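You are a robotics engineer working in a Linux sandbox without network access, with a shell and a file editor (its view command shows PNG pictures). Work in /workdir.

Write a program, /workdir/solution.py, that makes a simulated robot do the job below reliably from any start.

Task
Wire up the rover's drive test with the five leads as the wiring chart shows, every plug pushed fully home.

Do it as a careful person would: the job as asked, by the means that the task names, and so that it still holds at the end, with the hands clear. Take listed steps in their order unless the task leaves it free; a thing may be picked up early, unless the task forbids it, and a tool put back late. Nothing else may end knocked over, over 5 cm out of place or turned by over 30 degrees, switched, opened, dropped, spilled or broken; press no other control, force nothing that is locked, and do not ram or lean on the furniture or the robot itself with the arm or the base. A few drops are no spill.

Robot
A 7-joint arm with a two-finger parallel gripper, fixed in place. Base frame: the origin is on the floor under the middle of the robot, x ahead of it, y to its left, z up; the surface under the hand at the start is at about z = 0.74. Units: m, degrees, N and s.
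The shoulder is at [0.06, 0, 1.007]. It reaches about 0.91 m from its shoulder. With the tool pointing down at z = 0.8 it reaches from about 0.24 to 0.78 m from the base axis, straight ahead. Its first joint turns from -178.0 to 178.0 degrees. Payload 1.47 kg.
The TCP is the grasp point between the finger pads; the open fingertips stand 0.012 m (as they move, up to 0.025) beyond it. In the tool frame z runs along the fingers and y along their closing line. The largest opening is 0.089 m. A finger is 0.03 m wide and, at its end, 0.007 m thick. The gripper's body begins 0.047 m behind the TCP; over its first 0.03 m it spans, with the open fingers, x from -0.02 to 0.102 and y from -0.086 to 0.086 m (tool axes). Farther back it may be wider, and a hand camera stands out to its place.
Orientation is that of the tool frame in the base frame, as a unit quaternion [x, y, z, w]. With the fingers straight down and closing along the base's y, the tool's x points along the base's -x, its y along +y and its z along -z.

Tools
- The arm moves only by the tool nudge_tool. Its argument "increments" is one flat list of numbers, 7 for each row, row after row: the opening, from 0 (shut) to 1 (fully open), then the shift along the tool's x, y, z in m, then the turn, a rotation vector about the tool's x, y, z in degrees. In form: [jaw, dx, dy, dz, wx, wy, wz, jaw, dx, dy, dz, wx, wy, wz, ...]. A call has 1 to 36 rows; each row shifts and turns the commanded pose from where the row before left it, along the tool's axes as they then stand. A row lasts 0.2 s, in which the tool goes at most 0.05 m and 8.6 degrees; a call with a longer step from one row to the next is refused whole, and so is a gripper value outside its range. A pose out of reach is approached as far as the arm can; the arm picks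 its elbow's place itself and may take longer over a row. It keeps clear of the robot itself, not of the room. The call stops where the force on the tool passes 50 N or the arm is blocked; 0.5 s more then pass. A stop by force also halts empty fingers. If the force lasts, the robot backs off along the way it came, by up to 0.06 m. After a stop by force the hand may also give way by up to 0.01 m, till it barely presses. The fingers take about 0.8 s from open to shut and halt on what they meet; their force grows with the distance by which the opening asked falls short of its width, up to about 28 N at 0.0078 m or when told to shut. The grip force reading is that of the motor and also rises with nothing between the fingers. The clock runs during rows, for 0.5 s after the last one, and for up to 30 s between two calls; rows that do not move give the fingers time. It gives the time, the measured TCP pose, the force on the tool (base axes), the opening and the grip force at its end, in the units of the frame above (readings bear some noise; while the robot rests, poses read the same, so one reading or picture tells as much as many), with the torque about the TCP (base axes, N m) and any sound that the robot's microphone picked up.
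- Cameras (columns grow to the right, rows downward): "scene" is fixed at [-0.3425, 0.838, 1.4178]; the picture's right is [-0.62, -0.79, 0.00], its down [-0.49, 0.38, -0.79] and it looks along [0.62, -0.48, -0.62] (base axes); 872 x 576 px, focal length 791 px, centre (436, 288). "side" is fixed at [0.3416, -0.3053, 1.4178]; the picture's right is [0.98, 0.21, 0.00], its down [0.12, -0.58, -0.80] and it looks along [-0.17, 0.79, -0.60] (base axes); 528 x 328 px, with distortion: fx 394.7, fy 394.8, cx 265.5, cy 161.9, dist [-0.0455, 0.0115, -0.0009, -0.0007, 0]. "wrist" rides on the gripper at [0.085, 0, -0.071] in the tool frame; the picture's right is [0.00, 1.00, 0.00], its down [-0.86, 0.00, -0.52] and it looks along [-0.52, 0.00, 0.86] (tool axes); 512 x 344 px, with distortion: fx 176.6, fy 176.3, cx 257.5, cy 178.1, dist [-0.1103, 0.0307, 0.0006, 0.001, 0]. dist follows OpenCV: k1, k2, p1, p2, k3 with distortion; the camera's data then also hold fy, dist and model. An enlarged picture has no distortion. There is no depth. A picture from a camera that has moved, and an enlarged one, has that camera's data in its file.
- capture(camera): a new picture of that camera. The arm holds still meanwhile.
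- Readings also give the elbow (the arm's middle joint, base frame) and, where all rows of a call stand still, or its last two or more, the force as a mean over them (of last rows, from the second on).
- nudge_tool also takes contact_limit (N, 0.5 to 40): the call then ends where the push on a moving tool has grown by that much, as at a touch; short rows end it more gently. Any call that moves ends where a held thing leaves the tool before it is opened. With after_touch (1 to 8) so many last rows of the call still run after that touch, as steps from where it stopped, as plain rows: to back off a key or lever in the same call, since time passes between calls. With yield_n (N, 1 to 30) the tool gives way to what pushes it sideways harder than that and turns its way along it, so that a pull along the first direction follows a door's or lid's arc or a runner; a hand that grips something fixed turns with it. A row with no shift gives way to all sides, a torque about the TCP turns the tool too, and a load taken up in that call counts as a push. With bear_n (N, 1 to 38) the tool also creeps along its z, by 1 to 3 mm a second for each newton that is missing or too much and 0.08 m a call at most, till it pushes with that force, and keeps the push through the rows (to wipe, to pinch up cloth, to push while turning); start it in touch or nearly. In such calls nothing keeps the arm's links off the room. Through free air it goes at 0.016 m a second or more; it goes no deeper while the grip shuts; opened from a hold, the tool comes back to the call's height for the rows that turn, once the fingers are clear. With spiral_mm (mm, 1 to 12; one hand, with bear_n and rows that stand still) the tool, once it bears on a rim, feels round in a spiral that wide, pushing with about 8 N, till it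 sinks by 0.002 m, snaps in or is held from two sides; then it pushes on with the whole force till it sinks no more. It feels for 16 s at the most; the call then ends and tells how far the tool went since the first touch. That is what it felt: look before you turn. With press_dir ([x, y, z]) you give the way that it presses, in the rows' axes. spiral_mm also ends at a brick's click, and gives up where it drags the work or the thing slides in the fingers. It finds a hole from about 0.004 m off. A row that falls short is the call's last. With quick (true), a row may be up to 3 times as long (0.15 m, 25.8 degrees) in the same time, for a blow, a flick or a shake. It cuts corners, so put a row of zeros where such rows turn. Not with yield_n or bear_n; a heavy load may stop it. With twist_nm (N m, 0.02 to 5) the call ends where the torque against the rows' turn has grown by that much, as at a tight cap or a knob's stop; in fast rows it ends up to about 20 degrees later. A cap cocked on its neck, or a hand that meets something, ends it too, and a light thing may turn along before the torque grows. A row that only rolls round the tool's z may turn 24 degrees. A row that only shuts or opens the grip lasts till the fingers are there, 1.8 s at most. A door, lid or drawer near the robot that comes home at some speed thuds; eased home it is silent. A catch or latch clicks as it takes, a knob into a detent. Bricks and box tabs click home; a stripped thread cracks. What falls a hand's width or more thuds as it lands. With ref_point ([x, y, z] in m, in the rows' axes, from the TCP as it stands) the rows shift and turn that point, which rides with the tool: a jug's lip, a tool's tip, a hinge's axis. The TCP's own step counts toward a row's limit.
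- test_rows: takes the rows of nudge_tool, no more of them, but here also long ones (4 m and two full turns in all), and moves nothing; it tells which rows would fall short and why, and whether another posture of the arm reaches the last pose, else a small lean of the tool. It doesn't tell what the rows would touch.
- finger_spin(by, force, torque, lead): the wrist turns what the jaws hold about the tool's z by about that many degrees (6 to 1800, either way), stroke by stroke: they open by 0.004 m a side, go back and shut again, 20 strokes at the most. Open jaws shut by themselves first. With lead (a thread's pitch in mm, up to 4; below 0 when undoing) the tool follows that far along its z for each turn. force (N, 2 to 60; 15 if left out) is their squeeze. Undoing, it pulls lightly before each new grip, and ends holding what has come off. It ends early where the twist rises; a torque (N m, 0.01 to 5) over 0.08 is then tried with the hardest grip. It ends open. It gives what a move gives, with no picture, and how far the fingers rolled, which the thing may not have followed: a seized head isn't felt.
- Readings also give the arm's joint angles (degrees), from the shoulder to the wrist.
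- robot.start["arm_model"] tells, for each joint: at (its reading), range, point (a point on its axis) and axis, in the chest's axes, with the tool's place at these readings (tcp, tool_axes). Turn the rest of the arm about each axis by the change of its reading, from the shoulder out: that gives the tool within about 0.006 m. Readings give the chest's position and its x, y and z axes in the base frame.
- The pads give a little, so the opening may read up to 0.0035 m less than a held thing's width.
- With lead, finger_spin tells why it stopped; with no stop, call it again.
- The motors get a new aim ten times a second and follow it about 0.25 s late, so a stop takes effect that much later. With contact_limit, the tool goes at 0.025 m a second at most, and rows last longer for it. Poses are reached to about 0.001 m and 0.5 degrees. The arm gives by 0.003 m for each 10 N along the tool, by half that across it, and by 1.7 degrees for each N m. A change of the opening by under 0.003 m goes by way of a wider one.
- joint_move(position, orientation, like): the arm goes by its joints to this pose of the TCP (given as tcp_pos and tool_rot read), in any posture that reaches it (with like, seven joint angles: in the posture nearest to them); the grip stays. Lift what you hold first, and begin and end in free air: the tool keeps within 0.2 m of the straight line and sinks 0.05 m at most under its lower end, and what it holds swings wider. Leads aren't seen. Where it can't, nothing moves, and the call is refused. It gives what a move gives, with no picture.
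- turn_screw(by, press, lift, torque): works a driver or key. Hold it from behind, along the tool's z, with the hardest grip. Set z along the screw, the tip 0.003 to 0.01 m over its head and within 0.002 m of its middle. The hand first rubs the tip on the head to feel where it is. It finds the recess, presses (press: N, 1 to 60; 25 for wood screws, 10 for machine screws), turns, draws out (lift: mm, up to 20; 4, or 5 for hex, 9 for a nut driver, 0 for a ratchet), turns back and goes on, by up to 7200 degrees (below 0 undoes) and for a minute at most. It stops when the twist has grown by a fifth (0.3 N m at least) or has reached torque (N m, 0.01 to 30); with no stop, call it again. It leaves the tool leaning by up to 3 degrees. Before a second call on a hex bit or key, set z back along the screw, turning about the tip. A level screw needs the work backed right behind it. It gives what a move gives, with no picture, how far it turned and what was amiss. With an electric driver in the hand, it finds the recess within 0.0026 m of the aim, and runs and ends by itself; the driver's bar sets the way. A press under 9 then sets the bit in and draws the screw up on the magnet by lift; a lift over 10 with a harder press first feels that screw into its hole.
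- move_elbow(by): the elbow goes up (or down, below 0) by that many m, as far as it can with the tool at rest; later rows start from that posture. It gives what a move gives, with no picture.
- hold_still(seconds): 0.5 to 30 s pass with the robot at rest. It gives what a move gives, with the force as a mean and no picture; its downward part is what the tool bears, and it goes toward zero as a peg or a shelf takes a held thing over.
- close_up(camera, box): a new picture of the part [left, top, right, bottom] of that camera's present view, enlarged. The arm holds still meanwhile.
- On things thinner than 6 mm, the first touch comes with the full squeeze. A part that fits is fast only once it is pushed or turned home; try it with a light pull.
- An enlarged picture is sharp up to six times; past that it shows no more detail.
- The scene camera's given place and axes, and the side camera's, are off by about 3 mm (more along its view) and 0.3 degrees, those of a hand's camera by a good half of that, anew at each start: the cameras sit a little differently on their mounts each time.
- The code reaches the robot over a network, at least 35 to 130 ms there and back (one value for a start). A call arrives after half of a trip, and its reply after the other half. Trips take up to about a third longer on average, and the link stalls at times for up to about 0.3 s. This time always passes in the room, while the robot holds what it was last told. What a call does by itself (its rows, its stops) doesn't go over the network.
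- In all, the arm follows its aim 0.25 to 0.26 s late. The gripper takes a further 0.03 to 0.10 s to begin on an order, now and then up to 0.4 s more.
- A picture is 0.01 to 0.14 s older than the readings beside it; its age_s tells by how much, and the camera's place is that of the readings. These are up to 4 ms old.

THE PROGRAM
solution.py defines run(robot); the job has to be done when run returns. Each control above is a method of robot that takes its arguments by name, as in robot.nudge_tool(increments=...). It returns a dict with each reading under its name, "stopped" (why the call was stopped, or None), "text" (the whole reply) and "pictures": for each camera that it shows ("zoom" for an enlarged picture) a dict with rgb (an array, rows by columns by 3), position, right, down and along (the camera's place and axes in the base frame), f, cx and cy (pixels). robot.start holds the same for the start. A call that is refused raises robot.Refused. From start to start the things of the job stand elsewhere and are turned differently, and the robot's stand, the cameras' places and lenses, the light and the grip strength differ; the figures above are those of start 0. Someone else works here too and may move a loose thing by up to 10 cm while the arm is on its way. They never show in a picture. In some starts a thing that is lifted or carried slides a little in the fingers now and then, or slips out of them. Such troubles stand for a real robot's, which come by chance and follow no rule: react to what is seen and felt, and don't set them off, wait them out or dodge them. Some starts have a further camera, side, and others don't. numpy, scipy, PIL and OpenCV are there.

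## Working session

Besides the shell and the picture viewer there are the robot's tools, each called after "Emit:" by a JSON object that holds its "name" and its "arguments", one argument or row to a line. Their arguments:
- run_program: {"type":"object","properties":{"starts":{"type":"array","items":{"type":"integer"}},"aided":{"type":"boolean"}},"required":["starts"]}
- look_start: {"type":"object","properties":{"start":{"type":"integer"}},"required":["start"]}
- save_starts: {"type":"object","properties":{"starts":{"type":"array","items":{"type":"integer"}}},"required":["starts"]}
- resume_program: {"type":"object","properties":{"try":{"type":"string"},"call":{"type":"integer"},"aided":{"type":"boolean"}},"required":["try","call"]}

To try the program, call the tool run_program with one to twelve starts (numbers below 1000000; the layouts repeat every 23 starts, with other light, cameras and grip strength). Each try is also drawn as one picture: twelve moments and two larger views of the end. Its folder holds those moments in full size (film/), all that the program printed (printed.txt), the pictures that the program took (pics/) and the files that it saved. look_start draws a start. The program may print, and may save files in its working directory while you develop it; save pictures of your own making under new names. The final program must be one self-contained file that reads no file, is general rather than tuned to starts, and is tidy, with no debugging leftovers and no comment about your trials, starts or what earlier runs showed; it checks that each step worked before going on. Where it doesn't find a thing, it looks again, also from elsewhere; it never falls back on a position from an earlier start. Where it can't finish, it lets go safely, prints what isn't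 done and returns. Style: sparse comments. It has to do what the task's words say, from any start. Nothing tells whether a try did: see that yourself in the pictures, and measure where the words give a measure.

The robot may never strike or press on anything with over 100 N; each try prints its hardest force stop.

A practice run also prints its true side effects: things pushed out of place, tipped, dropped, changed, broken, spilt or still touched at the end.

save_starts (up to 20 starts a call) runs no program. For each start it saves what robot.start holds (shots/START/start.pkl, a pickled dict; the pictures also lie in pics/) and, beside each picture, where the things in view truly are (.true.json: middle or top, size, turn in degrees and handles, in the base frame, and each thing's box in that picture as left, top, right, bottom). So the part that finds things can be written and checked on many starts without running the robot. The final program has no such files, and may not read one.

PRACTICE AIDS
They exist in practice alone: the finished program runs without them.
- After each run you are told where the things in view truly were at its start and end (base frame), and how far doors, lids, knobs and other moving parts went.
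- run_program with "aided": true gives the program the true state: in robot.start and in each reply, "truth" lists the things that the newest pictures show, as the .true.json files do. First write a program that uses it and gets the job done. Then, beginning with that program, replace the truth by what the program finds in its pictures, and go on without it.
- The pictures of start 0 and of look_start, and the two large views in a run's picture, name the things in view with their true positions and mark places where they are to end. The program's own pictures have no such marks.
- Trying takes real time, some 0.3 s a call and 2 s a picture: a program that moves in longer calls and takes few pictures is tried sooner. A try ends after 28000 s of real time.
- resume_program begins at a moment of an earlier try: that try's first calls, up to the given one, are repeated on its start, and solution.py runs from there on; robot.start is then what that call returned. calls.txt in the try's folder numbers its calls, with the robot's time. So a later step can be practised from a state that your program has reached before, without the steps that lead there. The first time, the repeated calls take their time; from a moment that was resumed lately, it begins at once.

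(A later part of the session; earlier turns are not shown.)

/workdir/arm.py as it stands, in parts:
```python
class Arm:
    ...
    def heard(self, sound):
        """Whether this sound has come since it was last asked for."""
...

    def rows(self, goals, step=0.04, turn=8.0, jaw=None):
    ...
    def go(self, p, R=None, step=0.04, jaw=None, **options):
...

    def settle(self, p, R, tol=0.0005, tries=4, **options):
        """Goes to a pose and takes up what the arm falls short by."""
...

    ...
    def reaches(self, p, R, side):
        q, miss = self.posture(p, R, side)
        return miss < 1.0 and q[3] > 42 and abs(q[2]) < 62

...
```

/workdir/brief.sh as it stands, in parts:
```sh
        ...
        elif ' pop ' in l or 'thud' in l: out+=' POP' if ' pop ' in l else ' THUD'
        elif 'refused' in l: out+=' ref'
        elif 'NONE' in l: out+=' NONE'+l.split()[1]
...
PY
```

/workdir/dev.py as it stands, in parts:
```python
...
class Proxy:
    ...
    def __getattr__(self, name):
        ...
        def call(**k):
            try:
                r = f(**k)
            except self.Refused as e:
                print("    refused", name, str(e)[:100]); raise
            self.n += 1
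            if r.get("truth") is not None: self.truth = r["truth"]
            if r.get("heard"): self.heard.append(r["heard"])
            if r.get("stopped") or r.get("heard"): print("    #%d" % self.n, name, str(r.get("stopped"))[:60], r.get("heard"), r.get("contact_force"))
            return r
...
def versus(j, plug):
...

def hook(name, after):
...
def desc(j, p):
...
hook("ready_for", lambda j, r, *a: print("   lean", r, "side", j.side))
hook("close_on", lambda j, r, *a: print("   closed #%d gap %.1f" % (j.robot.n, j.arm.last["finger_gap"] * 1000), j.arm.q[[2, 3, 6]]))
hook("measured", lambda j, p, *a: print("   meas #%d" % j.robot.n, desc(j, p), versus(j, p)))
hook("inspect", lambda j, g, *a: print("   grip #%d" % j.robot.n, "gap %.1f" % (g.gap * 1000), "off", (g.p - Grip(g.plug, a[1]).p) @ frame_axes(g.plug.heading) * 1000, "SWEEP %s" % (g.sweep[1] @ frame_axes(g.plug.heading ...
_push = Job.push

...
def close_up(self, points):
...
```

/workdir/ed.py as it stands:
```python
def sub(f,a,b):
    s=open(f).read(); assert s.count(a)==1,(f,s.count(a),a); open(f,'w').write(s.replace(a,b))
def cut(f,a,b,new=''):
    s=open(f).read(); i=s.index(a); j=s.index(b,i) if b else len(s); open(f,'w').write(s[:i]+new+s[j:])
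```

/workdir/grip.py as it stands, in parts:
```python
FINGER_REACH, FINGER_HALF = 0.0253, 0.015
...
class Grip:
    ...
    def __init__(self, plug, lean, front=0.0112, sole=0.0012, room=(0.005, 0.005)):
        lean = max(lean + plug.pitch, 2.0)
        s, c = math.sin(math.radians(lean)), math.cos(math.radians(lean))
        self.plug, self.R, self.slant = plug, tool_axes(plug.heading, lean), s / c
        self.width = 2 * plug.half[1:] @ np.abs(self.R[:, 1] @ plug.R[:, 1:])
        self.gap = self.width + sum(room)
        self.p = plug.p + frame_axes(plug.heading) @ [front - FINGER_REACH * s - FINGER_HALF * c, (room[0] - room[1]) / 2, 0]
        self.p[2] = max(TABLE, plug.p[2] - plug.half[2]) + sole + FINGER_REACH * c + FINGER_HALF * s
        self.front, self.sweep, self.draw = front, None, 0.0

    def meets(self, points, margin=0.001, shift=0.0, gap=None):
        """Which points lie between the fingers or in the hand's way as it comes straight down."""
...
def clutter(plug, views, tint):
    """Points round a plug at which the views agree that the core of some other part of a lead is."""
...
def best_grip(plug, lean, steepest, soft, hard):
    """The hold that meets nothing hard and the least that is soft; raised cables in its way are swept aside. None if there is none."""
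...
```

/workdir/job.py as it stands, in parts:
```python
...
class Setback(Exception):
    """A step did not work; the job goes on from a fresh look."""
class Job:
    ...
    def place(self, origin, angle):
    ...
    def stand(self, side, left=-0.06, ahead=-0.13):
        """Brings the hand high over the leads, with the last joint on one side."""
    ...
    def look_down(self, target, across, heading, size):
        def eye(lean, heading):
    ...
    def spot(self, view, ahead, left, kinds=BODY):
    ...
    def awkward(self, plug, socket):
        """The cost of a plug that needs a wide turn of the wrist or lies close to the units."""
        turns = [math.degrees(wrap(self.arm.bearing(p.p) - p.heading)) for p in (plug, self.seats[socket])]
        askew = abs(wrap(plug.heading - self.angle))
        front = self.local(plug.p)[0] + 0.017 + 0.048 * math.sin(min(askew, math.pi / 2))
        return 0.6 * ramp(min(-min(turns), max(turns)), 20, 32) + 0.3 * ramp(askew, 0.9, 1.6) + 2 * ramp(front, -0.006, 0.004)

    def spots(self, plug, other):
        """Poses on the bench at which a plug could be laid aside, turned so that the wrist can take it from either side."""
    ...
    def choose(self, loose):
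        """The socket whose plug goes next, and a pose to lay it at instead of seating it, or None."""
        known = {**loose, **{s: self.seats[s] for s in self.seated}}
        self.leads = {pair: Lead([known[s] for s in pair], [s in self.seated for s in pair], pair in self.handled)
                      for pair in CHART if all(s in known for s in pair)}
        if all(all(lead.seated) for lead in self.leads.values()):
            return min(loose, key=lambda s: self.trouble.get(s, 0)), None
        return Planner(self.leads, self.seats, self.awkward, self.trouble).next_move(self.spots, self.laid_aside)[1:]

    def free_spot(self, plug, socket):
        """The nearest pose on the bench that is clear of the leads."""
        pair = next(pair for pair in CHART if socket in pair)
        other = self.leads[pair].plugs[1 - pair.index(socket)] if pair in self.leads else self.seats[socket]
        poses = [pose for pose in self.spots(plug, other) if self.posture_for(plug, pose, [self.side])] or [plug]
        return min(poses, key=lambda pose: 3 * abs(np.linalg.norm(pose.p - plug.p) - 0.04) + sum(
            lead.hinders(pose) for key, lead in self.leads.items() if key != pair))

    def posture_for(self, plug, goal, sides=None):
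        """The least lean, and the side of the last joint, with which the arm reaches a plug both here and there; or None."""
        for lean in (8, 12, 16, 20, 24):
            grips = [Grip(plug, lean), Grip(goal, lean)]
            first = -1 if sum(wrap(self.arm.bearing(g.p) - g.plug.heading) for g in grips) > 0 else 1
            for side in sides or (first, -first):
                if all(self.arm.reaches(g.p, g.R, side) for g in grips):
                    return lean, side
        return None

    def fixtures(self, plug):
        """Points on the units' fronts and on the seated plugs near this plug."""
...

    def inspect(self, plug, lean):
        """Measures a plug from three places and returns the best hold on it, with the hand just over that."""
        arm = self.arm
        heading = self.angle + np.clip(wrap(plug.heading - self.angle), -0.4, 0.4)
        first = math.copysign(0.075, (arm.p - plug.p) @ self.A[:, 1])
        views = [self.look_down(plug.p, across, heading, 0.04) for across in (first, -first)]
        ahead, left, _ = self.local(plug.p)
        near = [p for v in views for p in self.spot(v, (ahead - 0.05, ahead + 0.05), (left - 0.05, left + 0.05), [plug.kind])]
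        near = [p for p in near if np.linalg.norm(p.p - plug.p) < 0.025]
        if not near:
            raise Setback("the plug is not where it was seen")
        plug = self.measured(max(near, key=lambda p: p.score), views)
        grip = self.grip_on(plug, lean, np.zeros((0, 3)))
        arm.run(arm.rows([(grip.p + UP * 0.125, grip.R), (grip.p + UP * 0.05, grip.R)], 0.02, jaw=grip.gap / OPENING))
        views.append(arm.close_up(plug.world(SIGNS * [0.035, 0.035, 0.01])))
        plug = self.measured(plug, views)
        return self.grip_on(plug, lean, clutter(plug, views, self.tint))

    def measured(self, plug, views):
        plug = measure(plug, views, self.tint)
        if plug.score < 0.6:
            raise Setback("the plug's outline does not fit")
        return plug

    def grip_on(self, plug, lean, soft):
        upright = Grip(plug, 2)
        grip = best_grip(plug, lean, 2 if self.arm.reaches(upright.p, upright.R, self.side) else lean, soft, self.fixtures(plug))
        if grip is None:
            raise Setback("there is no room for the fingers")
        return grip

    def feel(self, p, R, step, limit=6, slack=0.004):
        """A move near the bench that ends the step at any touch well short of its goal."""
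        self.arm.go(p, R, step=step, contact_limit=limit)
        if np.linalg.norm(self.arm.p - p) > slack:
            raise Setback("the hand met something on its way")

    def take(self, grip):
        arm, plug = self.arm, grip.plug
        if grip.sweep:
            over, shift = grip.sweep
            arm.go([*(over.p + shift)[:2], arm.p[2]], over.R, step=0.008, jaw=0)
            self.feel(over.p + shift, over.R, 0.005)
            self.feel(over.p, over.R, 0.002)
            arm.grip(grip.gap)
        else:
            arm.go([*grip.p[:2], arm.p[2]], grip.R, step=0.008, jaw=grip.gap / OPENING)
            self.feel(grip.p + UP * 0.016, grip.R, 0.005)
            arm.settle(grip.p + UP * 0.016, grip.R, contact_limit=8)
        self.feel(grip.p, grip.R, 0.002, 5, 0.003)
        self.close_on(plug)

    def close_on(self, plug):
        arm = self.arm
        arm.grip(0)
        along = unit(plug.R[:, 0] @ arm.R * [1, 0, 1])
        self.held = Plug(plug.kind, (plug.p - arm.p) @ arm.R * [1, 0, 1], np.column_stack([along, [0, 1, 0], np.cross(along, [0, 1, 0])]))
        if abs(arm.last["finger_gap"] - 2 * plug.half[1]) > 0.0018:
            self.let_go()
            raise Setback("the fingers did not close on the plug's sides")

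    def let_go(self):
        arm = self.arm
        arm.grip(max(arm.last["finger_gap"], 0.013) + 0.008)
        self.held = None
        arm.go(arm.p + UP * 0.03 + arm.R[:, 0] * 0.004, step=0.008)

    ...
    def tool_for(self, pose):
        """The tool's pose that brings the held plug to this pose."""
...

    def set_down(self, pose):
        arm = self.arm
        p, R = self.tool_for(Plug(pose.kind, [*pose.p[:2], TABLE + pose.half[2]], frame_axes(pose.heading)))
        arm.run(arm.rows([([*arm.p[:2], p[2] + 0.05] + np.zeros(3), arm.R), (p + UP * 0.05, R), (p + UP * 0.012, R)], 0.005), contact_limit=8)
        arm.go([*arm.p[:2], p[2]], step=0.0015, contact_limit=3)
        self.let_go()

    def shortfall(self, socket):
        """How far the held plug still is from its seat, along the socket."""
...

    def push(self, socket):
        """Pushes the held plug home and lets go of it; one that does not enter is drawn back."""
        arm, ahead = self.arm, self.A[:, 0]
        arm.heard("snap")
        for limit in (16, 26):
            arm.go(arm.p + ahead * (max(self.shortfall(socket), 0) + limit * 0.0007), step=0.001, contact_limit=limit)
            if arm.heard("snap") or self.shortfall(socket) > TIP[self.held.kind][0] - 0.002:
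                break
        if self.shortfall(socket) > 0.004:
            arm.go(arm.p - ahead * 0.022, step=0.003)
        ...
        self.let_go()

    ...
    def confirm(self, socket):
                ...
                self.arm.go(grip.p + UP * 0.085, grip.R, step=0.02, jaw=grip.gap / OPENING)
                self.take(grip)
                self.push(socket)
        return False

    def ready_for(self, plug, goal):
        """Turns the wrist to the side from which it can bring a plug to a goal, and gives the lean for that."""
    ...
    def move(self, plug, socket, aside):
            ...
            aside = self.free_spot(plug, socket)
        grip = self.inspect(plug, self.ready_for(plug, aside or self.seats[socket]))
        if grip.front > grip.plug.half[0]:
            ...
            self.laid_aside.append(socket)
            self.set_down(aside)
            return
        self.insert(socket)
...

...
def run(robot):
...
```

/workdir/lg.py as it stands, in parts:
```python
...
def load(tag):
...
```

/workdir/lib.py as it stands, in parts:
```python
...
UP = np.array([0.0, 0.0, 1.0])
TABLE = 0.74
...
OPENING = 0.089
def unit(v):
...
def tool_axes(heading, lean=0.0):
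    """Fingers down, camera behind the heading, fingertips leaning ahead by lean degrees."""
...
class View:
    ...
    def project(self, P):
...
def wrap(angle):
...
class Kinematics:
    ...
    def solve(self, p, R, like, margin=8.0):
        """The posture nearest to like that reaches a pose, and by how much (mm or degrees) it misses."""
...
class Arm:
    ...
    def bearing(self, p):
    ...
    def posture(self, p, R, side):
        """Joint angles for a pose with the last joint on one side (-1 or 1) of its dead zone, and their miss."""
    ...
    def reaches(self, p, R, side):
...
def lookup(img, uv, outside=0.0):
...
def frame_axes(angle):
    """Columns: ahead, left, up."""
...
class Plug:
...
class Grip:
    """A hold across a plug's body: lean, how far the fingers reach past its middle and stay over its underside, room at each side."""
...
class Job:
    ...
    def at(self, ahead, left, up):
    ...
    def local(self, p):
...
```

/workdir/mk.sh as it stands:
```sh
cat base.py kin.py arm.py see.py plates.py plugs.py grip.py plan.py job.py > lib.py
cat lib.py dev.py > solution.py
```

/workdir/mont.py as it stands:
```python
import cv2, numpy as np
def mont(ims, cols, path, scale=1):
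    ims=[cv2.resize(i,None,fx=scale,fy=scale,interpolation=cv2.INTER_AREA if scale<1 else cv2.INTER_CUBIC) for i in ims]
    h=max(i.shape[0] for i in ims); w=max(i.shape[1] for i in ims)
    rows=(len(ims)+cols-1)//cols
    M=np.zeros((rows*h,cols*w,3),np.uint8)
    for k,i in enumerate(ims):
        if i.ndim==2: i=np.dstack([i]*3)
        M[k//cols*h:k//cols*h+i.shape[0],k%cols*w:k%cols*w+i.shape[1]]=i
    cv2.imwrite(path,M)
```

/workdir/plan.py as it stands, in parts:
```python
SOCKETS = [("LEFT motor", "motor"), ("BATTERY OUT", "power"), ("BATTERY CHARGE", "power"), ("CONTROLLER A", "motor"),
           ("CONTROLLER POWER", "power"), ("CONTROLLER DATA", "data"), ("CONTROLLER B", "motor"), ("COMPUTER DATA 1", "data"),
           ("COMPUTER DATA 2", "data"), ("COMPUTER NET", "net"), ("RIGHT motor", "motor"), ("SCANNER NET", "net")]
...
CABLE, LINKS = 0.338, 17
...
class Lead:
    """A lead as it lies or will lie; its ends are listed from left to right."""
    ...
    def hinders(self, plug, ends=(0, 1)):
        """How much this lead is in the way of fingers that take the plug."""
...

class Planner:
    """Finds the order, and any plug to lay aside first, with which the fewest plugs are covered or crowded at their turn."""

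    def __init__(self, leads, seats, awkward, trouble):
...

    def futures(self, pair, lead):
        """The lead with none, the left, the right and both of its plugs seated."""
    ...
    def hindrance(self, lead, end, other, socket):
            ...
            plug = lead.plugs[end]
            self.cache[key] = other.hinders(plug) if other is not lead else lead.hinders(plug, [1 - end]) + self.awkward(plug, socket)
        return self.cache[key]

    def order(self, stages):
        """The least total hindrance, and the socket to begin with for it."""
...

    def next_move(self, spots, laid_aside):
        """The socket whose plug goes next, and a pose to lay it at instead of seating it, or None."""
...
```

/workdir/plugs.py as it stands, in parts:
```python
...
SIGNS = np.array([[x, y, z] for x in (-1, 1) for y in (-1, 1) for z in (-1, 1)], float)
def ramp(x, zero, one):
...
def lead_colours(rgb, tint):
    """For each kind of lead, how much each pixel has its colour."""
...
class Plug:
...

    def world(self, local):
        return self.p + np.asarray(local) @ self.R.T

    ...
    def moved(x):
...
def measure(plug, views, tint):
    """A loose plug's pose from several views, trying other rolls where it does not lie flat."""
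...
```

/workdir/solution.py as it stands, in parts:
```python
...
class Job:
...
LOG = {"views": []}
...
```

View /workdir/v/a.png

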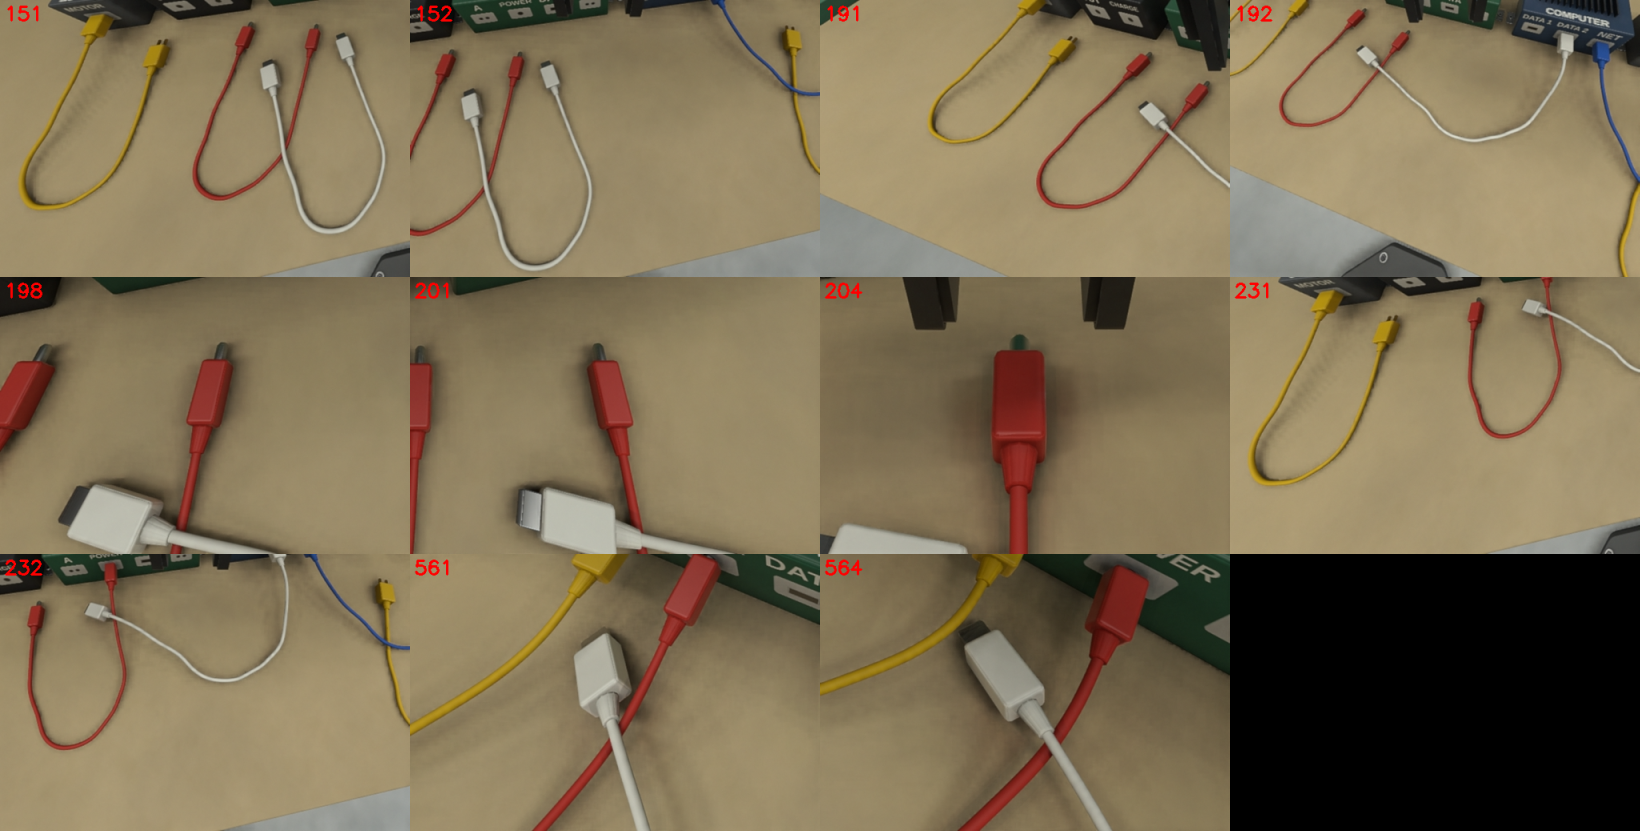

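```bash
cd /workdir && cat > t7.py <<'EOF'
from lg import *
import types
def mkjob(tag,s):
    j,V=load(tag); d=pickle.load(open(f'shots/{s%23}/start.pkl','rb'))
    j.arm=Arm(types.SimpleNamespace(start=d)); j.side=-1; return j,V
if __name__=='__main__':
  j,V=mkjob('013_start3',3)
  print(j.local(j.arm.kin.point[0]), j.arm.kin.range)
  for p in (Plug('motor',j.at(-.069,.11,.0065),frame_axes(j.angle+math.radians(11))),j.seats[0]):
    for lean in (8,16,24):
        g=Grip(p,lean); print(lean,'d %.0f r %.2f'%(math.degrees(wrap(j.arm.bearing(g.p)-p.heading)),np.linalg.norm(g.p[:2]-[.06,0])),[j.arm.posture(g.p,g.R,s) for s in (-1,1)])
  for r in (.35,.45,.55,.65,.72):
    for lean in (8,16,24):
      p=np.array([.06+r,0,.775])
      print(r,lean,[d for d in range(-60,30,2) if j.arm.reaches(p,tool_axes(math.radians(-d),lean),-1)][:1])
EOF
python3 t7.py
```

```text
[-0.6 -0.2  0.3] [[-175.  175.]
 [-116.  118.]
 [-175.  175.]
 [  -3.  181.]
 [-175.  175.]
 [ -95.  178.]
 [-175.  175.]]
8 d 17 r 0.65 [(array([  74.8,   43.1,   -1.6,   91. ,   -2.1,   38.3, -160.9]), np.float64(0.002679301285724023)), (array([114.2,  61.7, -56.8,  87.1,  58.1,  55. , 167. ]), np.float64(0.08919075047690146))]
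16 d 17 r 0.64 [(array([  78.1,   39.5,   -4.9,  100.7,   -4.7,   24.8, -157.3]), np.float64(0.008324051627550854)), (array([114.4,  53.5, -48.1,  97. ,  53.2,  37. , 167. ]), np.float64(0.07328253772806839))]
24 d 17 r 0.64 [(array([  84.5,   38. ,  -11.5,  108.4,   -6.1,   11.6, -153.5]), np.float64(0.018426068599442763)), (array([111.7,  47.4, -38.8, 104.7,  49.9,  19.6, 167. ]), np.float64(0.06317354218863967))]
8 d 38 r 0.79 [(array([  85.1,   79.3,   -4.8,   23. ,   -0.4,   63. , -140.4]), np.float64(13.045166949482216)), (array([112.5,  80.7, -70.3,  59.6,  89.8,  58.5, 167. ]), np.float64(35.79127309707525))]
16 d 38 r 0.79 [(array([  87.6,   79.6,   -9.6,   23.2,   -1.3,   62.1, -137.7]), np.float64(4.758671906395834)), (array([116.7,  80.5, -70. ,  64.4,  89.8,  51.9, 167. ]), np.float64(34.78380877188422))]
24 d 38 r 0.79 [(array([  90.7,   70.7,  -10.1,   41.4,   -8.8,   50.8, -131.7]), np.float64(0.054082102172898196)), (array([120.5,  80.4, -68.4,  68.8,  89.8,  43.5, 167. ]), np.float64(33.685822979133945))]
0.35 8 [-60]
0.35 16 [-60]
0.35 24 [-60]
0.45 8 [-20]
0.45 16 [-60]
0.45 24 [-60]
0.55 8 [-22]
0.55 16 [-24]
0.55 24 [-60]
0.65 8 [-16]
0.65 16 [-20]
0.65 24 [-22]
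0.72 8 [-8]
0.72 16 [-14]
0.72 24 [-18]
```

```bash
cd /workdir && python3 - <<'EOF'
from ed import *
P='plan.py'
cut(P,'    def next_move',None,'''    def lay_aside(self, socket, poses, bound=math.inf):
        """The least cost under bound with a socket's plug first laid at one of these poses, and that pose or None."""
        k = next(k for k, pair in enumerate(self.pairs) if socket in pair)
        lead, end = self.stages[k][0], self.pairs[k].index(socket)
        others = [stages[0] for stages in self.stages if stages[0] is not lead]
        taking = lead.hinders(lead.plugs[end], [1 - end]) + sum(self.hindrance(lead, end, other, socket) for other in others)
        best = bound, None
        for pose in poses:
            price = taking + sum(other.hinders(pose) for other in others)
            if price < best[0]:
                stages = list(self.stages)
                stages[k] = self.futures(self.pairs[k], lead.moved(end, pose, False))
                best = min(best, (price + self.order(stages)[0], pose), key=lambda b: b[0])
        return best

    def next_move(self, spots, laid_aside):
        """The socket whose plug goes next, and a pose to lay it at instead of seating it, or None."""
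        cost, first = self.order(self.stages)
        choice = first, None
        for pair, (lead, *_) in zip(self.pairs, self.stages):
            for end, socket in enumerate(pair):
                if not lead.seated[end]:
                    fee = 0.4 + 0.6 * laid_aside.count(socket) + self.trouble.get(socket, 0)
                    rest, pose = self.lay_aside(socket, spots(lead.plugs[end], lead.plugs[1 - end]), cost - fee)
                    if pose:
                        cost, choice = rest + fee, (socket, pose)
        return choice
''')
sub(P,'''

class Planner:''','''
    def rides(self, lead, end):
        """How much a loose plug of this lead lies across the cable that rises with one end of another."""
        cable = lead.halves[end][0][6:]
        gaps = [np.linalg.norm(points[:13, None] - cable, axis=2).min() for (points, *_), fixed in zip(self.halves, self.seated) if not fixed]
        return 0.7 * ramp(min(gaps, default=1), 0.014, 0.005)


class Planner:''')
sub(P,'''            self.cache[key] = other.hinders(plug) if other is not lead else lead.hinders(plug, [1 - end]) + self.awkward(plug, socket)
''','''            if other is lead:
                self.cache[key] = lead.hinders(plug, [1 - end]) + self.awkward(plug, socket)
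            else:
                self.cache[key] = other.hinders(plug) + other.rides(lead, end)
''')
open('plugs.py','a').write('''

def crossing(views, plugs):
    """Where the lines of sight to a plug, as spotted in several views, come closest."""
    flats = [np.eye(3) - np.outer(*[unit(plug.p - view.c)] * 2) for view, plug in zip(views, plugs)]
    return np.linalg.solve(sum(flats), sum(flat @ view.c for flat, view in zip(flats, views)))
''')
open('grip.py','a').write('''

def cable_grips(plug, lean, view, tint):
    """Holds on the cable behind a plug with nothing else near, each as on a level plug straight ahead of that place."""
    colours = lead_colours(view.rgb, tint)
    own = colours.pop(plug.kind)
    others = np.max(list(colours.values()), 0)
    path, heading = [np.r_[plug.world([-0.022, 0, 0])[:2], TABLE + 0.006]], plug.heading
    for _ in range(20):
        headings = heading + np.radians(np.arange(-30, 31, 3))
        ways = np.column_stack([np.cos(headings), np.sin(headings), 0 * headings])
        shown = lookup(own, view.project(path[-1] - ways[:, None] * np.linspace(0.004, 0.016, 7)[:, None])).mean(1)
        if shown.max() < 0.25:
            break
        heading = np.average(headings, weights=ramp(shown, 0.7 * shown.max(), shown.max()))
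        path.append(path[-1] - frame_axes(heading)[:, 0] * 0.005)
    zone = np.mgrid[-0.02:0.02:0.001, -0.018:0.0181:0.001, 0:1].reshape(3, -1).T
    for i in range(4, len(path) - 3):
        axes, behind = frame_axes(math.atan2(*(path[i - 3] - path[i + 3])[1::-1])), 0.022 + 0.005 * i
        uv = view.project(path[i] + zone @ axes.T)
        if (np.maximum(lookup(others, uv, 1.0), lookup(own, uv) * (np.abs(zone[:, 1]) > 0.008)) > 0.5).sum() < 12:
            level = Plug(plug.kind, [*(path[i] + axes[:, 0] * behind)[:2], TABLE + plug.half[2]], axes)
            grip = Grip(level, lean, FINGER_HALF - behind, 0.0008, (0.001, 0.001))
            grip.width = 0.003
            yield grip
''')
sub('arm.py','q[3] > 42','q[3] > 40')
J='job.py'
sub(J,'ramp(min(-min(turns), max(turns)), 20, 32)','ramp(min(-min(turns), max(turns)), 16, 24)')
sub(J,'(8, 12, 16, 20, 24)','(8, 12, 16, 20, 24, 27)')
cut(J,'        self.leads = {','    def posture_for','''        leads = {pair: Lead([known[s] for s in pair], [s in self.seated for s in pair], pair in self.handled)
                 for pair in CHART if all(s in known for s in pair)}
        self.planner = Planner(leads, self.seats, self.awkward, self.trouble)
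        if all(all(lead.seated) for lead in leads.values()):
            return min(loose, key=lambda s: self.trouble.get(s, 0)), None
        return self.planner.next_move(self.spots, self.laid_aside)

    def free_spot(self, plug, socket):
        """A clear pose on the bench that the arm reaches as it stands, and from which it can go on to the socket."""
        seat = self.seats[socket]
        other = next((stages[0].plugs[1 - pair.index(socket)] for pair, stages in zip(self.planner.pairs, self.planner.stages) if socket in pair), None)
        poses = [pose for pose in self.spots(plug, other or seat) if np.linalg.norm(pose.p - plug.p) > 0.025]
        poses = [pose for pose in poses if self.posture_for(plug, pose, [self.side]) and self.posture_for(pose, seat)]
        if not poses:
            raise Setback("there is no place to lay the plug")
        return self.planner.lay_aside(socket, poses)[1] if other else min(poses, key=lambda pose: np.linalg.norm(pose.p - plug.p))

''')
cut(J,'    def inspect','    def feel','''    def inspect(self, plug, lean):
        """Measures a plug from three places; gives it and the best hold on it, if any, with the hand just over that."""
        arm = self.arm
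        heading = self.angle + np.clip(wrap(plug.heading - self.angle), -0.4, 0.4)
        first = math.copysign(0.075, (arm.p - plug.p) @ self.A[:, 1])
        views = [self.look_down(plug.p, across, heading, 0.04) for across in (first, -first)]
        ahead, left, _ = self.local(plug.p)
        near = [self.spot(view, (ahead - 0.05, ahead + 0.05), (left - 0.05, left + 0.05), [plug.kind]) for view in views]
        near = [p for found in near for p in [p for p in found if np.linalg.norm(p.p - plug.p) < 0.025][:1]]
        if not near:
            raise Setback("the plug is not where it was seen")
        plug = max(near, key=lambda p: p.score)
        plug = measure(Plug(plug.kind, crossing(views, near) if len(near) == 2 else plug.p, plug.R), views, self.tint)
        grip = self.grip_on(plug, lean, np.zeros((0, 3)))
        if grip is None:
            return plug, None
        arm.run(arm.rows([(grip.p + UP * 0.125, grip.R), (grip.p + UP * 0.05, grip.R)], 0.02, jaw=grip.gap / OPENING))
        views.append(arm.close_up(plug.world(SIGNS * [0.035, 0.035, 0.01])))
        plug = measure(plug, views, self.tint)
        return plug, self.grip_on(plug, lean, clutter(plug, views, self.tint))

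    def grip_on(self, plug, lean, soft):
        if plug.score < (0.6 if plug.level() else 0.82):
            return None
        upright = Grip(plug, 2)
        return best_grip(plug, lean, 2 if self.arm.reaches(upright.p, upright.R, self.side) else lean, soft, self.fixtures(plug))

    def grip_on_cable(self, plug):
        """A hold on the cable of a plug that cannot be taken as it lies, with the hand just over that."""
        arm = self.arm
        view = self.look_down(plug.world([-0.07, 0, 0]), 0, self.angle + np.clip(wrap(plug.heading - self.angle), -0.8, 0.8), 0.065)
        for grip in cable_grips(plug, 8, view, self.tint):
            sides = [side for side in (self.side, -self.side) if arm.reaches(grip.p, grip.R, side)]
            if sides and not grip.meets(self.fixtures(plug)).any():
                if sides[0] != self.side:
                    self.stand(sides[0])
                arm.run(arm.rows([(grip.p + UP * 0.125, grip.R), (grip.p + UP * 0.05, grip.R)], 0.02, jaw=grip.gap / OPENING))
                grip.draw = 0.025 if plug.level() else 0.0
                return grip
        raise Setback("there is no room for the fingers")

''')
sub('plugs.py','''    def world(self''','''    def level(self):
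        return max(abs(self.pitch), abs(self.roll)) < 14 and self.p[2] < TABLE + 0.013

    def world(self''')
cut(J,'        self.close_on(plug)\n','    def let_go','''        arm.grip(0)
        if abs(arm.last["finger_gap"] - grip.width) > 0.0018 + 0.002 * (not plug.level() or grip.front < 0):
            self.let_go()
            raise Setback("the fingers did not close on what they were meant to")
        along = unit(plug.R[:, 0] @ arm.R * [1, 0, 1])
        self.held = Plug(plug.kind, (plug.p - arm.p) @ arm.R * [1, 0, 1], np.column_stack([along, [0, 1, 0], np.cross(along, [0, 1, 0])]))

''')
sub('grip.py','''        self.width = 2 * plug.half[1:] @ np.abs(self.R[:, 1] @ plug.R[:, 1:])
        self.gap = self.width + sum(room)
''','''        self.width = 2 * plug.half[1 if abs(plug.roll) < 55 else 2]
        self.gap = 2 * plug.half[1:] @ np.abs(self.R[:, 1] @ plug.R[:, 1:]) + sum(room)
''')
cut(J,'    def set_down','    def shortfall','''    def set_down(self, pose, lift=0.05):
        arm = self.arm
        p, R = self.tool_for(Plug(pose.kind, [*pose.p[:2], TABLE + pose.half[2]], frame_axes(pose.heading)))
        arm.run(arm.rows([(np.r_[arm.p[:2], p[2] + lift], arm.R), (p + UP * lift, R), (p + UP * 0.012, R)], 0.005), contact_limit=8)
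        arm.go([*arm.p[:2], p[2]], step=0.0015, contact_limit=3)
        self.let_go()

''')
cut(J,'        for limit in (16, 26):','        if self.shortfall(socket) > 0.004','''        arm.go(arm.p + ahead * (max(self.shortfall(socket), 0) + 0.011), step=0.001, contact_limit=16)
        if not arm.heard("snap"):
            arm.run([[0] * 7] * 3, bear_n=22, spiral_mm=4, press_dir=(ahead @ arm.R).tolist())
''')
cut(J,'        grip = self.inspect(plug, self.ready_for','        self.take(grip)\n        self.handled','''        plug, grip = self.inspect(plug, self.ready_for(plug, aside or self.seats[socket]))
        if grip is None or self.trouble.get(socket, 0) % 3 == 2:
            grip = self.grip_on_cable(plug)
            aside = self.free_spot(grip.plug, socket)
        elif not 0 < grip.front < plug.half[0] or not (plug.level() or socket in self.laid_aside):
            aside = aside or self.free_spot(plug, socket)
''')
sub(J,'''            self.set_down(aside)
''','''            self.trouble.pop(socket, None)
            self.set_down(aside, 0.05 if grip.front > 0 else 0.075)
''')
D='dev.py'
cut(D,'hook("close_on"','_push = Job','''hook("take", lambda j, r, *a: print("   closed #%d gap %.1f" % (j.robot.n, j.arm.last["finger_gap"] * 1000), j.arm.q[[2, 3, 6]]))
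hook("inspect", lambda j, r, *a: print("   insp #%d" % j.robot.n, desc(j, r[0]), versus(j, r[0]), *(lambda g: ("gap %.1f" % (g.gap * 1000), "off", (g.p - Grip(g.plug, a[1]).p) @ frame_axes(g.plug.heading) * 1000, "SWEEP %s" % (g.sweep[1] @ frame_axes(g.plug.heading) * 1000) if g.sweep else "", "DRAW %.0f" % (g.draw * 1000) if g.draw else "") if g else ["NOGRIP"])(r[1])))
hook("grip_on_cable", lambda j, g, *a: print("   CABLE #%d" % j.robot.n, desc(j, g.plug), g.front))
hook("free_spot", lambda j, p, *a: print("   FREE", desc(j, p)))
OFFSETS = []
''')
sub(D,'''def push(self, socket):
''','''def push(self, socket):
    if OFFSETS:
        o = np.array([0, *OFFSETS.pop(0)]) * 0.001
        print("   OFFSET", o * 1000)
        self.arm.settle(self.arm.p + self.A @ o, self.arm.R)
''')
sub(D,'''if r.get("stopped") or r.get("heard"): print''','''if "spiral_mm" in k: print("    SPIRAL", r["text"][:420].replace("\\n", " "))
            if r.get("stopped") or r.get("heard"): print''')
s=open('brief.sh').read().replace("        elif 'refused' in l","        elif 'CABLE' in l or 'SPIRAL' in l or 'FREE' in l: out+=' '+l.split()[0]\n        elif 'refused' in l"); open('brief.sh','w').write(s)
EOF
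sh mk.sh && cat > t8.py <<'EOF'
from t7 import *
LEFTS=np.array([293,202,154,72,26,-20,-66,-146,-192,-238,-322,-412])*.001
j,V=mkjob('013_start3',3)
for s,(o,P) in enumerate(pickle.load(open('lay.pkl','rb'))):
    j.place(o,math.radians(45)); S=[Plug(k,j.at(-.014,l,.032),j.A) for (_,k),l in zip(SOCKETS,LEFTS)]
    print(s,[(j.posture_for(S[i],S[i]) or [None])[0] for i in (0,11)],end='; ')
j,V=mkjob('013_start2',2)
ims=[]
for ns in ((561,564),(249,252)):
    views=[V[n] for n in ns]
    near=[j.spot(v,(-.1,0),(0,.1),['data'])[0] for v in views]
    c=crossing(views,near); p=measure(Plug('data',c,near[0].R),views,j.tint); print(j.local(c)*1000,j.local(p.p)*1000,p.pitch,p.roll,p.score)
for n in (232,):
    G=list(cable_grips(p,8,V[n],j.tint)); print([(round(g.front,3),j.local(g.p).round(3)*1000,round(math.degrees(g.plug.heading-j.angle))) for g in G])
EOF
python3 t8.py
```

```text
0 [8, 8]; 1 [8, 8]; 2 [12, 8]; 3 [20, 8]; 4 [8, 8]; 5 [8, 8]; 6 [8, 8]; 7 [8, 8]; 8 [8, 8]; 9 [24, 8]; 10 [8, 8]; 11 [8, 8]; 12 [8, 8]; 13 [8, 8]; 14 [8, 8]; 15 [12, 8]; 16 [8, 16]; 17 [8, 8]; 18 [8, 8]; 19 [8, 12]; 20 [24, 8]; 21 [8, 8]; 22 [20, 8]; [-57.7  48.6  12.2] [-57.5  47.8  12.3] -21.432833378193592 -9.119699634880078 0.7443609022556391
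[-56.7  44.1  19.4] [-56.6  44.3  16.9] -23.21872747764537 -19.307036074527517 0.8320610687022901
[(-0.042, array([-86.,  -5.,  28.]), 50), (-0.047, array([-89.,  -9.,  28.]), 49), (-0.052, array([-93., -13.,  28.]), 48), (-0.057, array([-96., -16.,  28.]), 48), (-0.062, array([-100.,  -20.,   28.]), 48), (-0.067, array([-103.,  -24.,   28.]), 48), (-0.072, array([-106.,  -27.,   28.]), 49), (-0.077, array([-110.,  -31.,   28.]), 49), (-0.082, array([-113.,  -35.,   28.]), 48), (-0.087, array([-116.,  -39.,   28.]), 47), (-0.092, array([-120.,  -42.,   28.]), 45)]
```

```bash
cd /workdir && cat >> solution.py <<'EOF'


OFFSETS += [(2.2, 0), (0, -2.5), (-1.5, 2.5), (3, 1)]
_move = Job.move


def move(self, plug, socket, aside):
    if len(self.seated) == 5 and not LOG.get("forced"):
        LOG["forced"] = self.trouble[socket] = 2
    return _move(self, plug, socket, aside)


Job.move = move
EOF
```

```text
(no output)
```

Emit:
{"name": "run_program", "arguments": {
  "starts": [2,3,9,4],
  "aided": true
}}

```text
start 2: the program ran to its end; ended at 679 s after 495 calls; force stops 0; side effects: none; picture: runs/014_start2/film.png
truly, at the start (base frame, m): yellow motor lead middle [0.138, 0.623, 0.743]; yellow motor plug middle [0.192, 0.722, 0.746], turned -52.0 degrees; yellow motor plug middle [0.247, 0.651, 0.746], turned -52.0 degrees; red power lead middle [0.265, 0.491, 0.743]; red power plug middle [0.328, 0.581, 0.746], turned -58.0 degrees; red power plug middle [0.377, 0.505, 0.746], turned -58.0 degrees; white data lead middle [0.3, 0.399, 0.744]; white data plug middle [0.313, 0.511, 0.747], turned -30.0 degrees; white data plug middle [0.392, 0.462, 0.746], turned -31.0 degrees; blue network lead middle [0.403, 0.264, 0.743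]; blue network plug middle [0.477, 0.351, 0.746], turned -64.0 degrees; blue network plug middle [0.517, 0.27, 0.746], turned -64.0 degrees; yellow motor lead middle [0.535, 0.157, 0.743]; yellow motor plug middle [0.617, 0.233, 0.746], turned -71.0 degrees; yellow motor plug middle [0.647, 0.148, 0.746], turned -71.0 degrees
truly, at the end (base frame, m): yellow motor lead middle [0.25, 0.581, 0.759]; yellow motor plug middle [0.234, 0.722, 0.772], turned -44.0 degrees; yellow motor plug middle [0.39, 0.566, 0.772], turned -45.0 degrees; red power lead middle [0.295, 0.527, 0.756]; red power plug middle [0.298, 0.657, 0.772], turned -45.0 degrees; red power plug middle [0.422, 0.533, 0.772], turned -45.0 degrees; white data lead middle [0.449, 0.371, 0.756]; white data plug middle [0.455, 0.5, 0.772], turned -45.0 degrees; white data plug middle [0.577, 0.379, 0.772], turned -45.0 degrees; blue network lead middle [0.593, 0.252, 0.76]; blue network plug middle [0.611, 0.348, 0.772], turned -45.0 degrees; blue network plug middle [0.734, 0.225, 0.772], turned -45.0 degrees; yellow motor lead middle [0.533, 0.317, 0.76]; yellow motor plug middle [0.488, 0.468, 0.772], turned -45.0 degrees; yellow motor plug middle [0.669, 0.287, 0.772], turned -45.0 degrees; wiring chart middle [0.64, 0.71, 0.873], turned -32.0 degrees
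All ten plugs are home.

start 3: the program ran to its end; ended at 1145 s after 744 calls; force stops 0; side effects: none; picture: runs/014_start3/film.png
truly, at the start (base frame, m): yellow motor lead middle [0.068, 0.486, 0.739]; yellow motor plug middle [0.115, 0.588, 0.746], turned -48.0 degrees; yellow motor plug middle [0.175, 0.521, 0.746], turned -48.0 degrees; red power lead middle [0.238, 0.505, 0.746]; red power plug middle [0.207, 0.618, 0.746], turned -17.0 degrees; red power plug middle [0.293, 0.592, 0.746], turned -17.0 degrees; white data lead middle [0.26, 0.486, 0.743]; white data plug middle [0.349, 0.554, 0.746], turned -76.0 degrees; white data plug middle [0.371, 0.467, 0.746], turned -76.0 degrees; blue network lead middle [0.395, 0.309, 0.743]; blue network plug middle [0.41, 0.422, 0.746], turned -31.0 degrees; blue network plug middle [0.487, 0.376, 0.746], turned -31.0 degrees; yellow motor lead middle [0.539, 0.182, 0.743]; yellow motor plug middle [0.55, 0.294, 0.746], turned -29.0 degrees; yellow motor plug middle [0.628, 0.25, 0.746], turned -29.0 degrees
truly, at the end (base frame, m): yellow motor lead middle [0.18, 0.652, 0.755]; yellow motor plug middle [0.163, 0.793, 0.772], turned -45.0 degrees; yellow motor plug middle [0.319, 0.637, 0.772], turned -45.0 degrees; red power lead middle [0.232, 0.592, 0.759]; red power plug middle [0.227, 0.728, 0.772], turned -45.0 degrees; red power plug middle [0.352, 0.604, 0.772], turned -45.0 degrees; white data lead middle [0.378, 0.443, 0.756]; white data plug middle [0.384, 0.571, 0.772], turned -45.0 degrees; white data plug middle [0.506, 0.449, 0.772], turned -45.0 degrees; blue network lead middle [0.532, 0.289, 0.756]; blue network plug middle [0.54, 0.418, 0.772], turned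 -45.0 degrees; blue network plug middle [0.663, 0.296, 0.772], turned -45.0 degrees; yellow motor lead middle [0.46, 0.391, 0.774]; yellow motor plug middle [0.598, 0.358, 0.771], turned 135.0 degrees; yellow motor plug middle [0.417, 0.538, 0.772], turned -44.0 degrees; wiring chart middle [0.647, 0.683, 0.873], turned -26.0 degrees
All ten plugs are home.

start 9: the program ran to its end; ended at 784 s after 547 calls; force stops 0; side effects: none; picture: runs/014_start9/film.png
truly, at the start (base frame, m): yellow motor lead middle [0.113, 0.635, 0.743]; yellow motor plug middle [0.143, 0.742, 0.746], turned -41.0 degrees; yellow motor plug middle [0.214, 0.686, 0.746], turned -39.0 degrees; red power lead middle [0.135, 0.525, 0.743]; red power plug middle [0.21, 0.604, 0.746], turned -68.0 degrees; red power plug middle [0.246, 0.535, 0.746], turned -63.0 degrees; white data lead middle [0.301, 0.454, 0.743]; white data plug middle [0.348, 0.555, 0.746], turned -49.0 degrees; white data plug middle [0.408, 0.488, 0.746], turned -49.0 degrees; blue network lead middle [0.322, 0.278, 0.742]; blue network plug middle [0.36, 0.386, 0.746], turned -43.0 degrees; blue network plug middle [0.426, 0.324, 0.747], turned -42.0 degrees; yellow motor lead middle [0.416, 0.349, 0.743]; yellow motor plug middle [0.456, 0.454, 0.746], turned -44.0 degrees; yellow motor plug middle [0.52, 0.391, 0.746], turned -44.0 degrees
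truly, at the end (base frame, m): yellow motor lead middle [0.179, 0.652, 0.759]; yellow motor plug middle [0.163, 0.793, 0.772], turned -45.0 degrees; yellow motor plug middle [0.319, 0.636, 0.772], turned -45.0 degrees; red power lead middle [0.222, 0.6, 0.756]; red power plug middle [0.227, 0.728, 0.772], turned -45.0 degrees; red power plug middle [0.352, 0.604, 0.772], turned -45.0 degrees; white data lead middle [0.378, 0.443, 0.756]; white data plug middle [0.384, 0.571, 0.772], turned -45.0 degrees; white data plug middle [0.506, 0.449, 0.772], turned -45.0 degrees; blue network lead middle [0.533, 0.288, 0.756]; blue network plug middle [0.54, 0.418, 0.772], turned -45.0 degrees; blue network plug middle [0.663, 0.295, 0.772], turned -45.0 degrees; yellow motor lead middle [0.453, 0.393, 0.756]; yellow motor plug middle [0.417, 0.539, 0.772], turned -45.0 degrees; yellow motor plug middle [0.598, 0.358, 0.772], turned -45.0 degrees; wiring chart middle [0.487, 0.812, 0.873], turned -45.0 degrees
All ten plugs are home.

start 4: the program ran to its end; ended at 1306 s after 832 calls; force stops 0; side effects: none; picture: runs/014_start4/film.png
truly, at the start (base frame, m): yellow motor lead middle [0.105, 0.547, 0.743]; yellow motor plug middle [0.096, 0.659, 0.746], turned -19.0 degrees; yellow motor plug middle [0.181, 0.63, 0.746], turned -19.0 degrees; red power lead middle [0.175, 0.444, 0.743]; red power plug middle [0.212, 0.543, 0.746], turned -46.0 degrees; red power plug middle [0.285, 0.488, 0.746], turned -50.0 degrees; white data lead middle [0.18, 0.437, 0.745]; white data plug middle [0.256, 0.523, 0.746], turned -62.0 degrees; white data plug middle [0.29, 0.438, 0.746], turned -64.0 degrees; blue network lead middle [0.268,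 0.336, 0.743]; blue network plug middle [0.351, 0.413, 0.746], turned -70.0 degrees; blue network plug middle [0.382, 0.329, 0.746], turned -70.0 degrees; yellow motor lead middle [0.414, 0.09, 0.741]; yellow motor plug middle [0.452, 0.195, 0.746], turned -43.0 degrees; yellow motor plug middle [0.517, 0.134, 0.746], turned -43.0 degrees
truly, at the end (base frame, m): yellow motor lead middle [0.18, 0.582, 0.756]; yellow motor plug middle [0.163, 0.722, 0.772], turned -45.0 degrees; yellow motor plug middle [0.319, 0.566, 0.772], turned -45.0 degrees; red power lead middle [0.195, 0.507, 0.75]; red power plug middle [0.227, 0.657, 0.773], turned -45.0 degrees; red power plug middle [0.307, 0.383, 0.746], turned -127.0 degrees; white data lead middle [0.434, 0.197, 0.744]; white data plug middle [0.414, 0.256, 0.746], turned -45.0 degrees; white data plug middle [0.508, 0.307, 0.747], turned -52.0 degrees; blue network lead middle [0.531, 0.22, 0.755]; blue network plug middle [0.54, 0.348, 0.772], turned -46.0 degrees; blue network plug middle [0.663, 0.224, 0.772], turned -45.0 degrees; yellow motor lead middle [0.427, 0.11, 0.746]; yellow motor plug middle [0.403, 0.195, 0.748], turned 0.0 degrees; yellow motor plug middle [0.384, 0.192, 0.747], turned -6.0 degrees; wiring chart middle [0.64, 0.632, 0.873], turned -63.0 degrees
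COMPUTER DATA 2: there is no room for the fingers
Not plugged in: CONTROLLER POWER, CONTROLLER DATA, COMPUTER DATA 2, CONTROLLER B, RIGHT motor
```

```bash
cd /workdir && sh brief.sh 014_start2 014_start3 014_start9 014_start4; grep -h -A7 OFFSET runs/014_start2/dev.txt | cut -c1-330 | head -40
```

```text
014_start2  | #34 0 SPIRAL | #74 6P | #102 3 | #141 4 | #180 1 | #218 9 | #254 10P CABLE FREE | #285 10 | #323 11 | #358 6 SWEEP ERR[-3.7, 0.1, 0.0],90 | #394 8 | #433 5 DRAW <All ten plugs are home.> 

014_start3  | #34 3P | #64 4P | #89 1P | #115 11 | #167 4 SPIRAL | #218 9 ERR[0.2, -0.3, -0.4],94 SPIRAL | #260 8 SPIRAL | #312 5 | #361 6 CABLE FREE | #395 0P | #431 3 | #476 0 | #525 1 | #570 10P SWEEP | #596 6P | #623 6 ERR[-0.6, 0.0, 0.6],86 | #660 10 SWEEP ERR[-1.2, -0.9, 1.6],93 SPIRAL <All ten plugs are home.> 

014_start9  | #39 3 SPIRAL | #74 11P | #102 1 | #146 0P | #174 0 | #210 10 SPIRAL | #255 9 | #293 8 CABLE FREE | #329 4 | #367 6 | #406 5 | #446 8 | #482 11 <All ten plugs are home.> 

014_start4  | #44 8P CABLE FREE | #75 1P | #102 0 SPIRAL | #143 9 SPIRAL | #187 8P | #215 11P | #243 1P | #269 8P | #308 10P | #336 3 | #377 8P | #404 1P | #429 11P THUD | #457 10P THUD | #490 6P THUD | #519 1 SPIRAL | #564 10P | #601 8P | #640 11P | #675 11 | #711 8P <there is no room for the fingers> | #736 5P | #771 5P | #809 5P <CONTROLLER POWER, CONTROLLER DATA, COMPUTER DA> 

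   OFFSET [0.  2.2 0. ]
   hand #61 gap 16.9 F [ 0.6 -0.2  0.1] q [   0.6   57.2 -143.8] true-est [-0.4  0.4  0.3] yaw -0 tilt 90 z [0.766, 0.779]
   short #61 [-15.1   1.6  -0.3] F [ 0.6 -0.2  0.1]
    #62 nudge_tool stopped in row 13: the force on the tool changed by as much  None [-0.8, -0.8, -0.3]
    SPIRAL clock: 95.0 tcp_pos: [0.2304, 0.7184, 0.7957] tool_rot: [-0.386, 0.922, 0.016, 0.039] contact_force: [-1.6, 0.4, -1.7] mean force: [-6.25, -6.07, 0.96] moment: [0.04, -0.04, -0.04] finger_gap: 0.0173 grasp_force: 27.6 joint angles: [76.6, 71.3, 2.7, 33.9, -5.5, 70.9, -146.4] elbow: [0.1269, 0.2867, 1.051] joints allow
    #63 nudge_tool stopped in row 3: it sank and bears again, or is held from t snap [-1.6, 0.4, -1.7]
   short #63 [0.5 0.7 0.9] F [-0.8  1.4 -1.7]
   seat 0 #69 [0.  0.2 0. ] s1.00 true-est [-0.   0.6  0. ] yaw -0 tilt 89 z [0.765, 0.779]
--
   OFFSET [ 0.   0.  -2.5]
   hand #129 gap 16.9 F [-0.6 -0.2 -1.1] q [  -1.6   94.5 -162.5] true-est [-0.7 -0.1  0.3] yaw -0 tilt 90 z [0.764, 0.777]
   short #129 [-13.6   1.1  -1.3] F [-0.6 -0.2 -1.1]
    #130 nudge_tool stopped in row 22: the force on the tool changed by as much  snap [0.1, -0.4, -0.4]
   short #130 [-0.   0.5 -0.8] F [-0.2 -0.4 -0.4]
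   seat 3 #136 [ 0.1  0.4 -0. ] s1.00 true-est [-0.2  0.9 -1. ] yaw -0 tilt 92 z [0.764, 0.779]
#141 t202 over 6:(-70,-209,-5,0.83) 10:(-126,-405,-45,0.84) 1:(-47,124,-13,0.79) 4:(-65,36,-13,0.80) 5:(-107,88,19,0.85) 8:(-84,-5,11,0.87) 9:(-106,-143,-21,0.81) 11:(-134,-229,-21,0.79)
 -> 4 CONTROLLER POWER 
--
   OFFSET [ 0.  -1.5  2.5]
   hand #168 gap 12.9 F [-0.1  0.7 -0.5] q [   3.8   97.8 -164.3] true-est [-0.7 -0.1  0.3] yaw 0 tilt 90 z [0.767, 0.78]
   short #168 [-13.7  -1.    1.7] F [-0.1  0.7 -0.5]
    #169 nudge_tool stopped in row 23: the force on the tool changed by as much  snap [-0.7, -0.6, 0.1]
   short #169 [-0.   0.5  0.6] F [-0.9  0.1  0.1]
   seat 4 #175 [0.3 0.  0. ] s1.00 true-est [-0.9  1.   0. ] yaw -0 tilt 89 z [0.765, 0.78]
#180 t248 over 6:(-70,-209,-5,0.83) 10:(-126,-406,-45,0.84) 1:(-47,124,-5,0.80) 5:(-107,86,19,0.86) 8:(-84,-5,11,0.86) 9:(-107,-143,-21,0.81) 11:(-135,-229,-21,0.78)
 -> 1 BATTERY OUT 
--
   OFFSET [0. 3. 1.]
   hand #206 gap 12.8 F [ 0.1  0.6 -0.7] q [   2.5   78.  -148.6] true-est [-0.2 -0.2 -0.3] yaw -0 tilt 90 z [0.767, 0.78]
   short #206 [-14.    2.7   1.3] F [ 0.1  0.6 -0.7]
    #207 nudge_tool stopped in row 22: the force on the tool changed by as much  snap [0.4, -0.8, -0.1]
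   short #207 [ 0.2  0.7 -0. ] F [-0.3 -0.8 -0.1]
   seat 1 #213 [0.  0.1 0. ] s1.00 true-est [-0.8  0.3  0. ] yaw -0 tilt 89 z [0.765, 0.779]
#218 t296 over 6:(-70,-210,-5,0.83) 10:(-126,-406,-45,0.84) 5:(-105,91,11,0.84) 8:(-83,-5,11,0.86) 9:(-105,-144,-21,0.81) 11:(-133,-229,-21,0.79)
 -> 9 COMPUTER NET 
```

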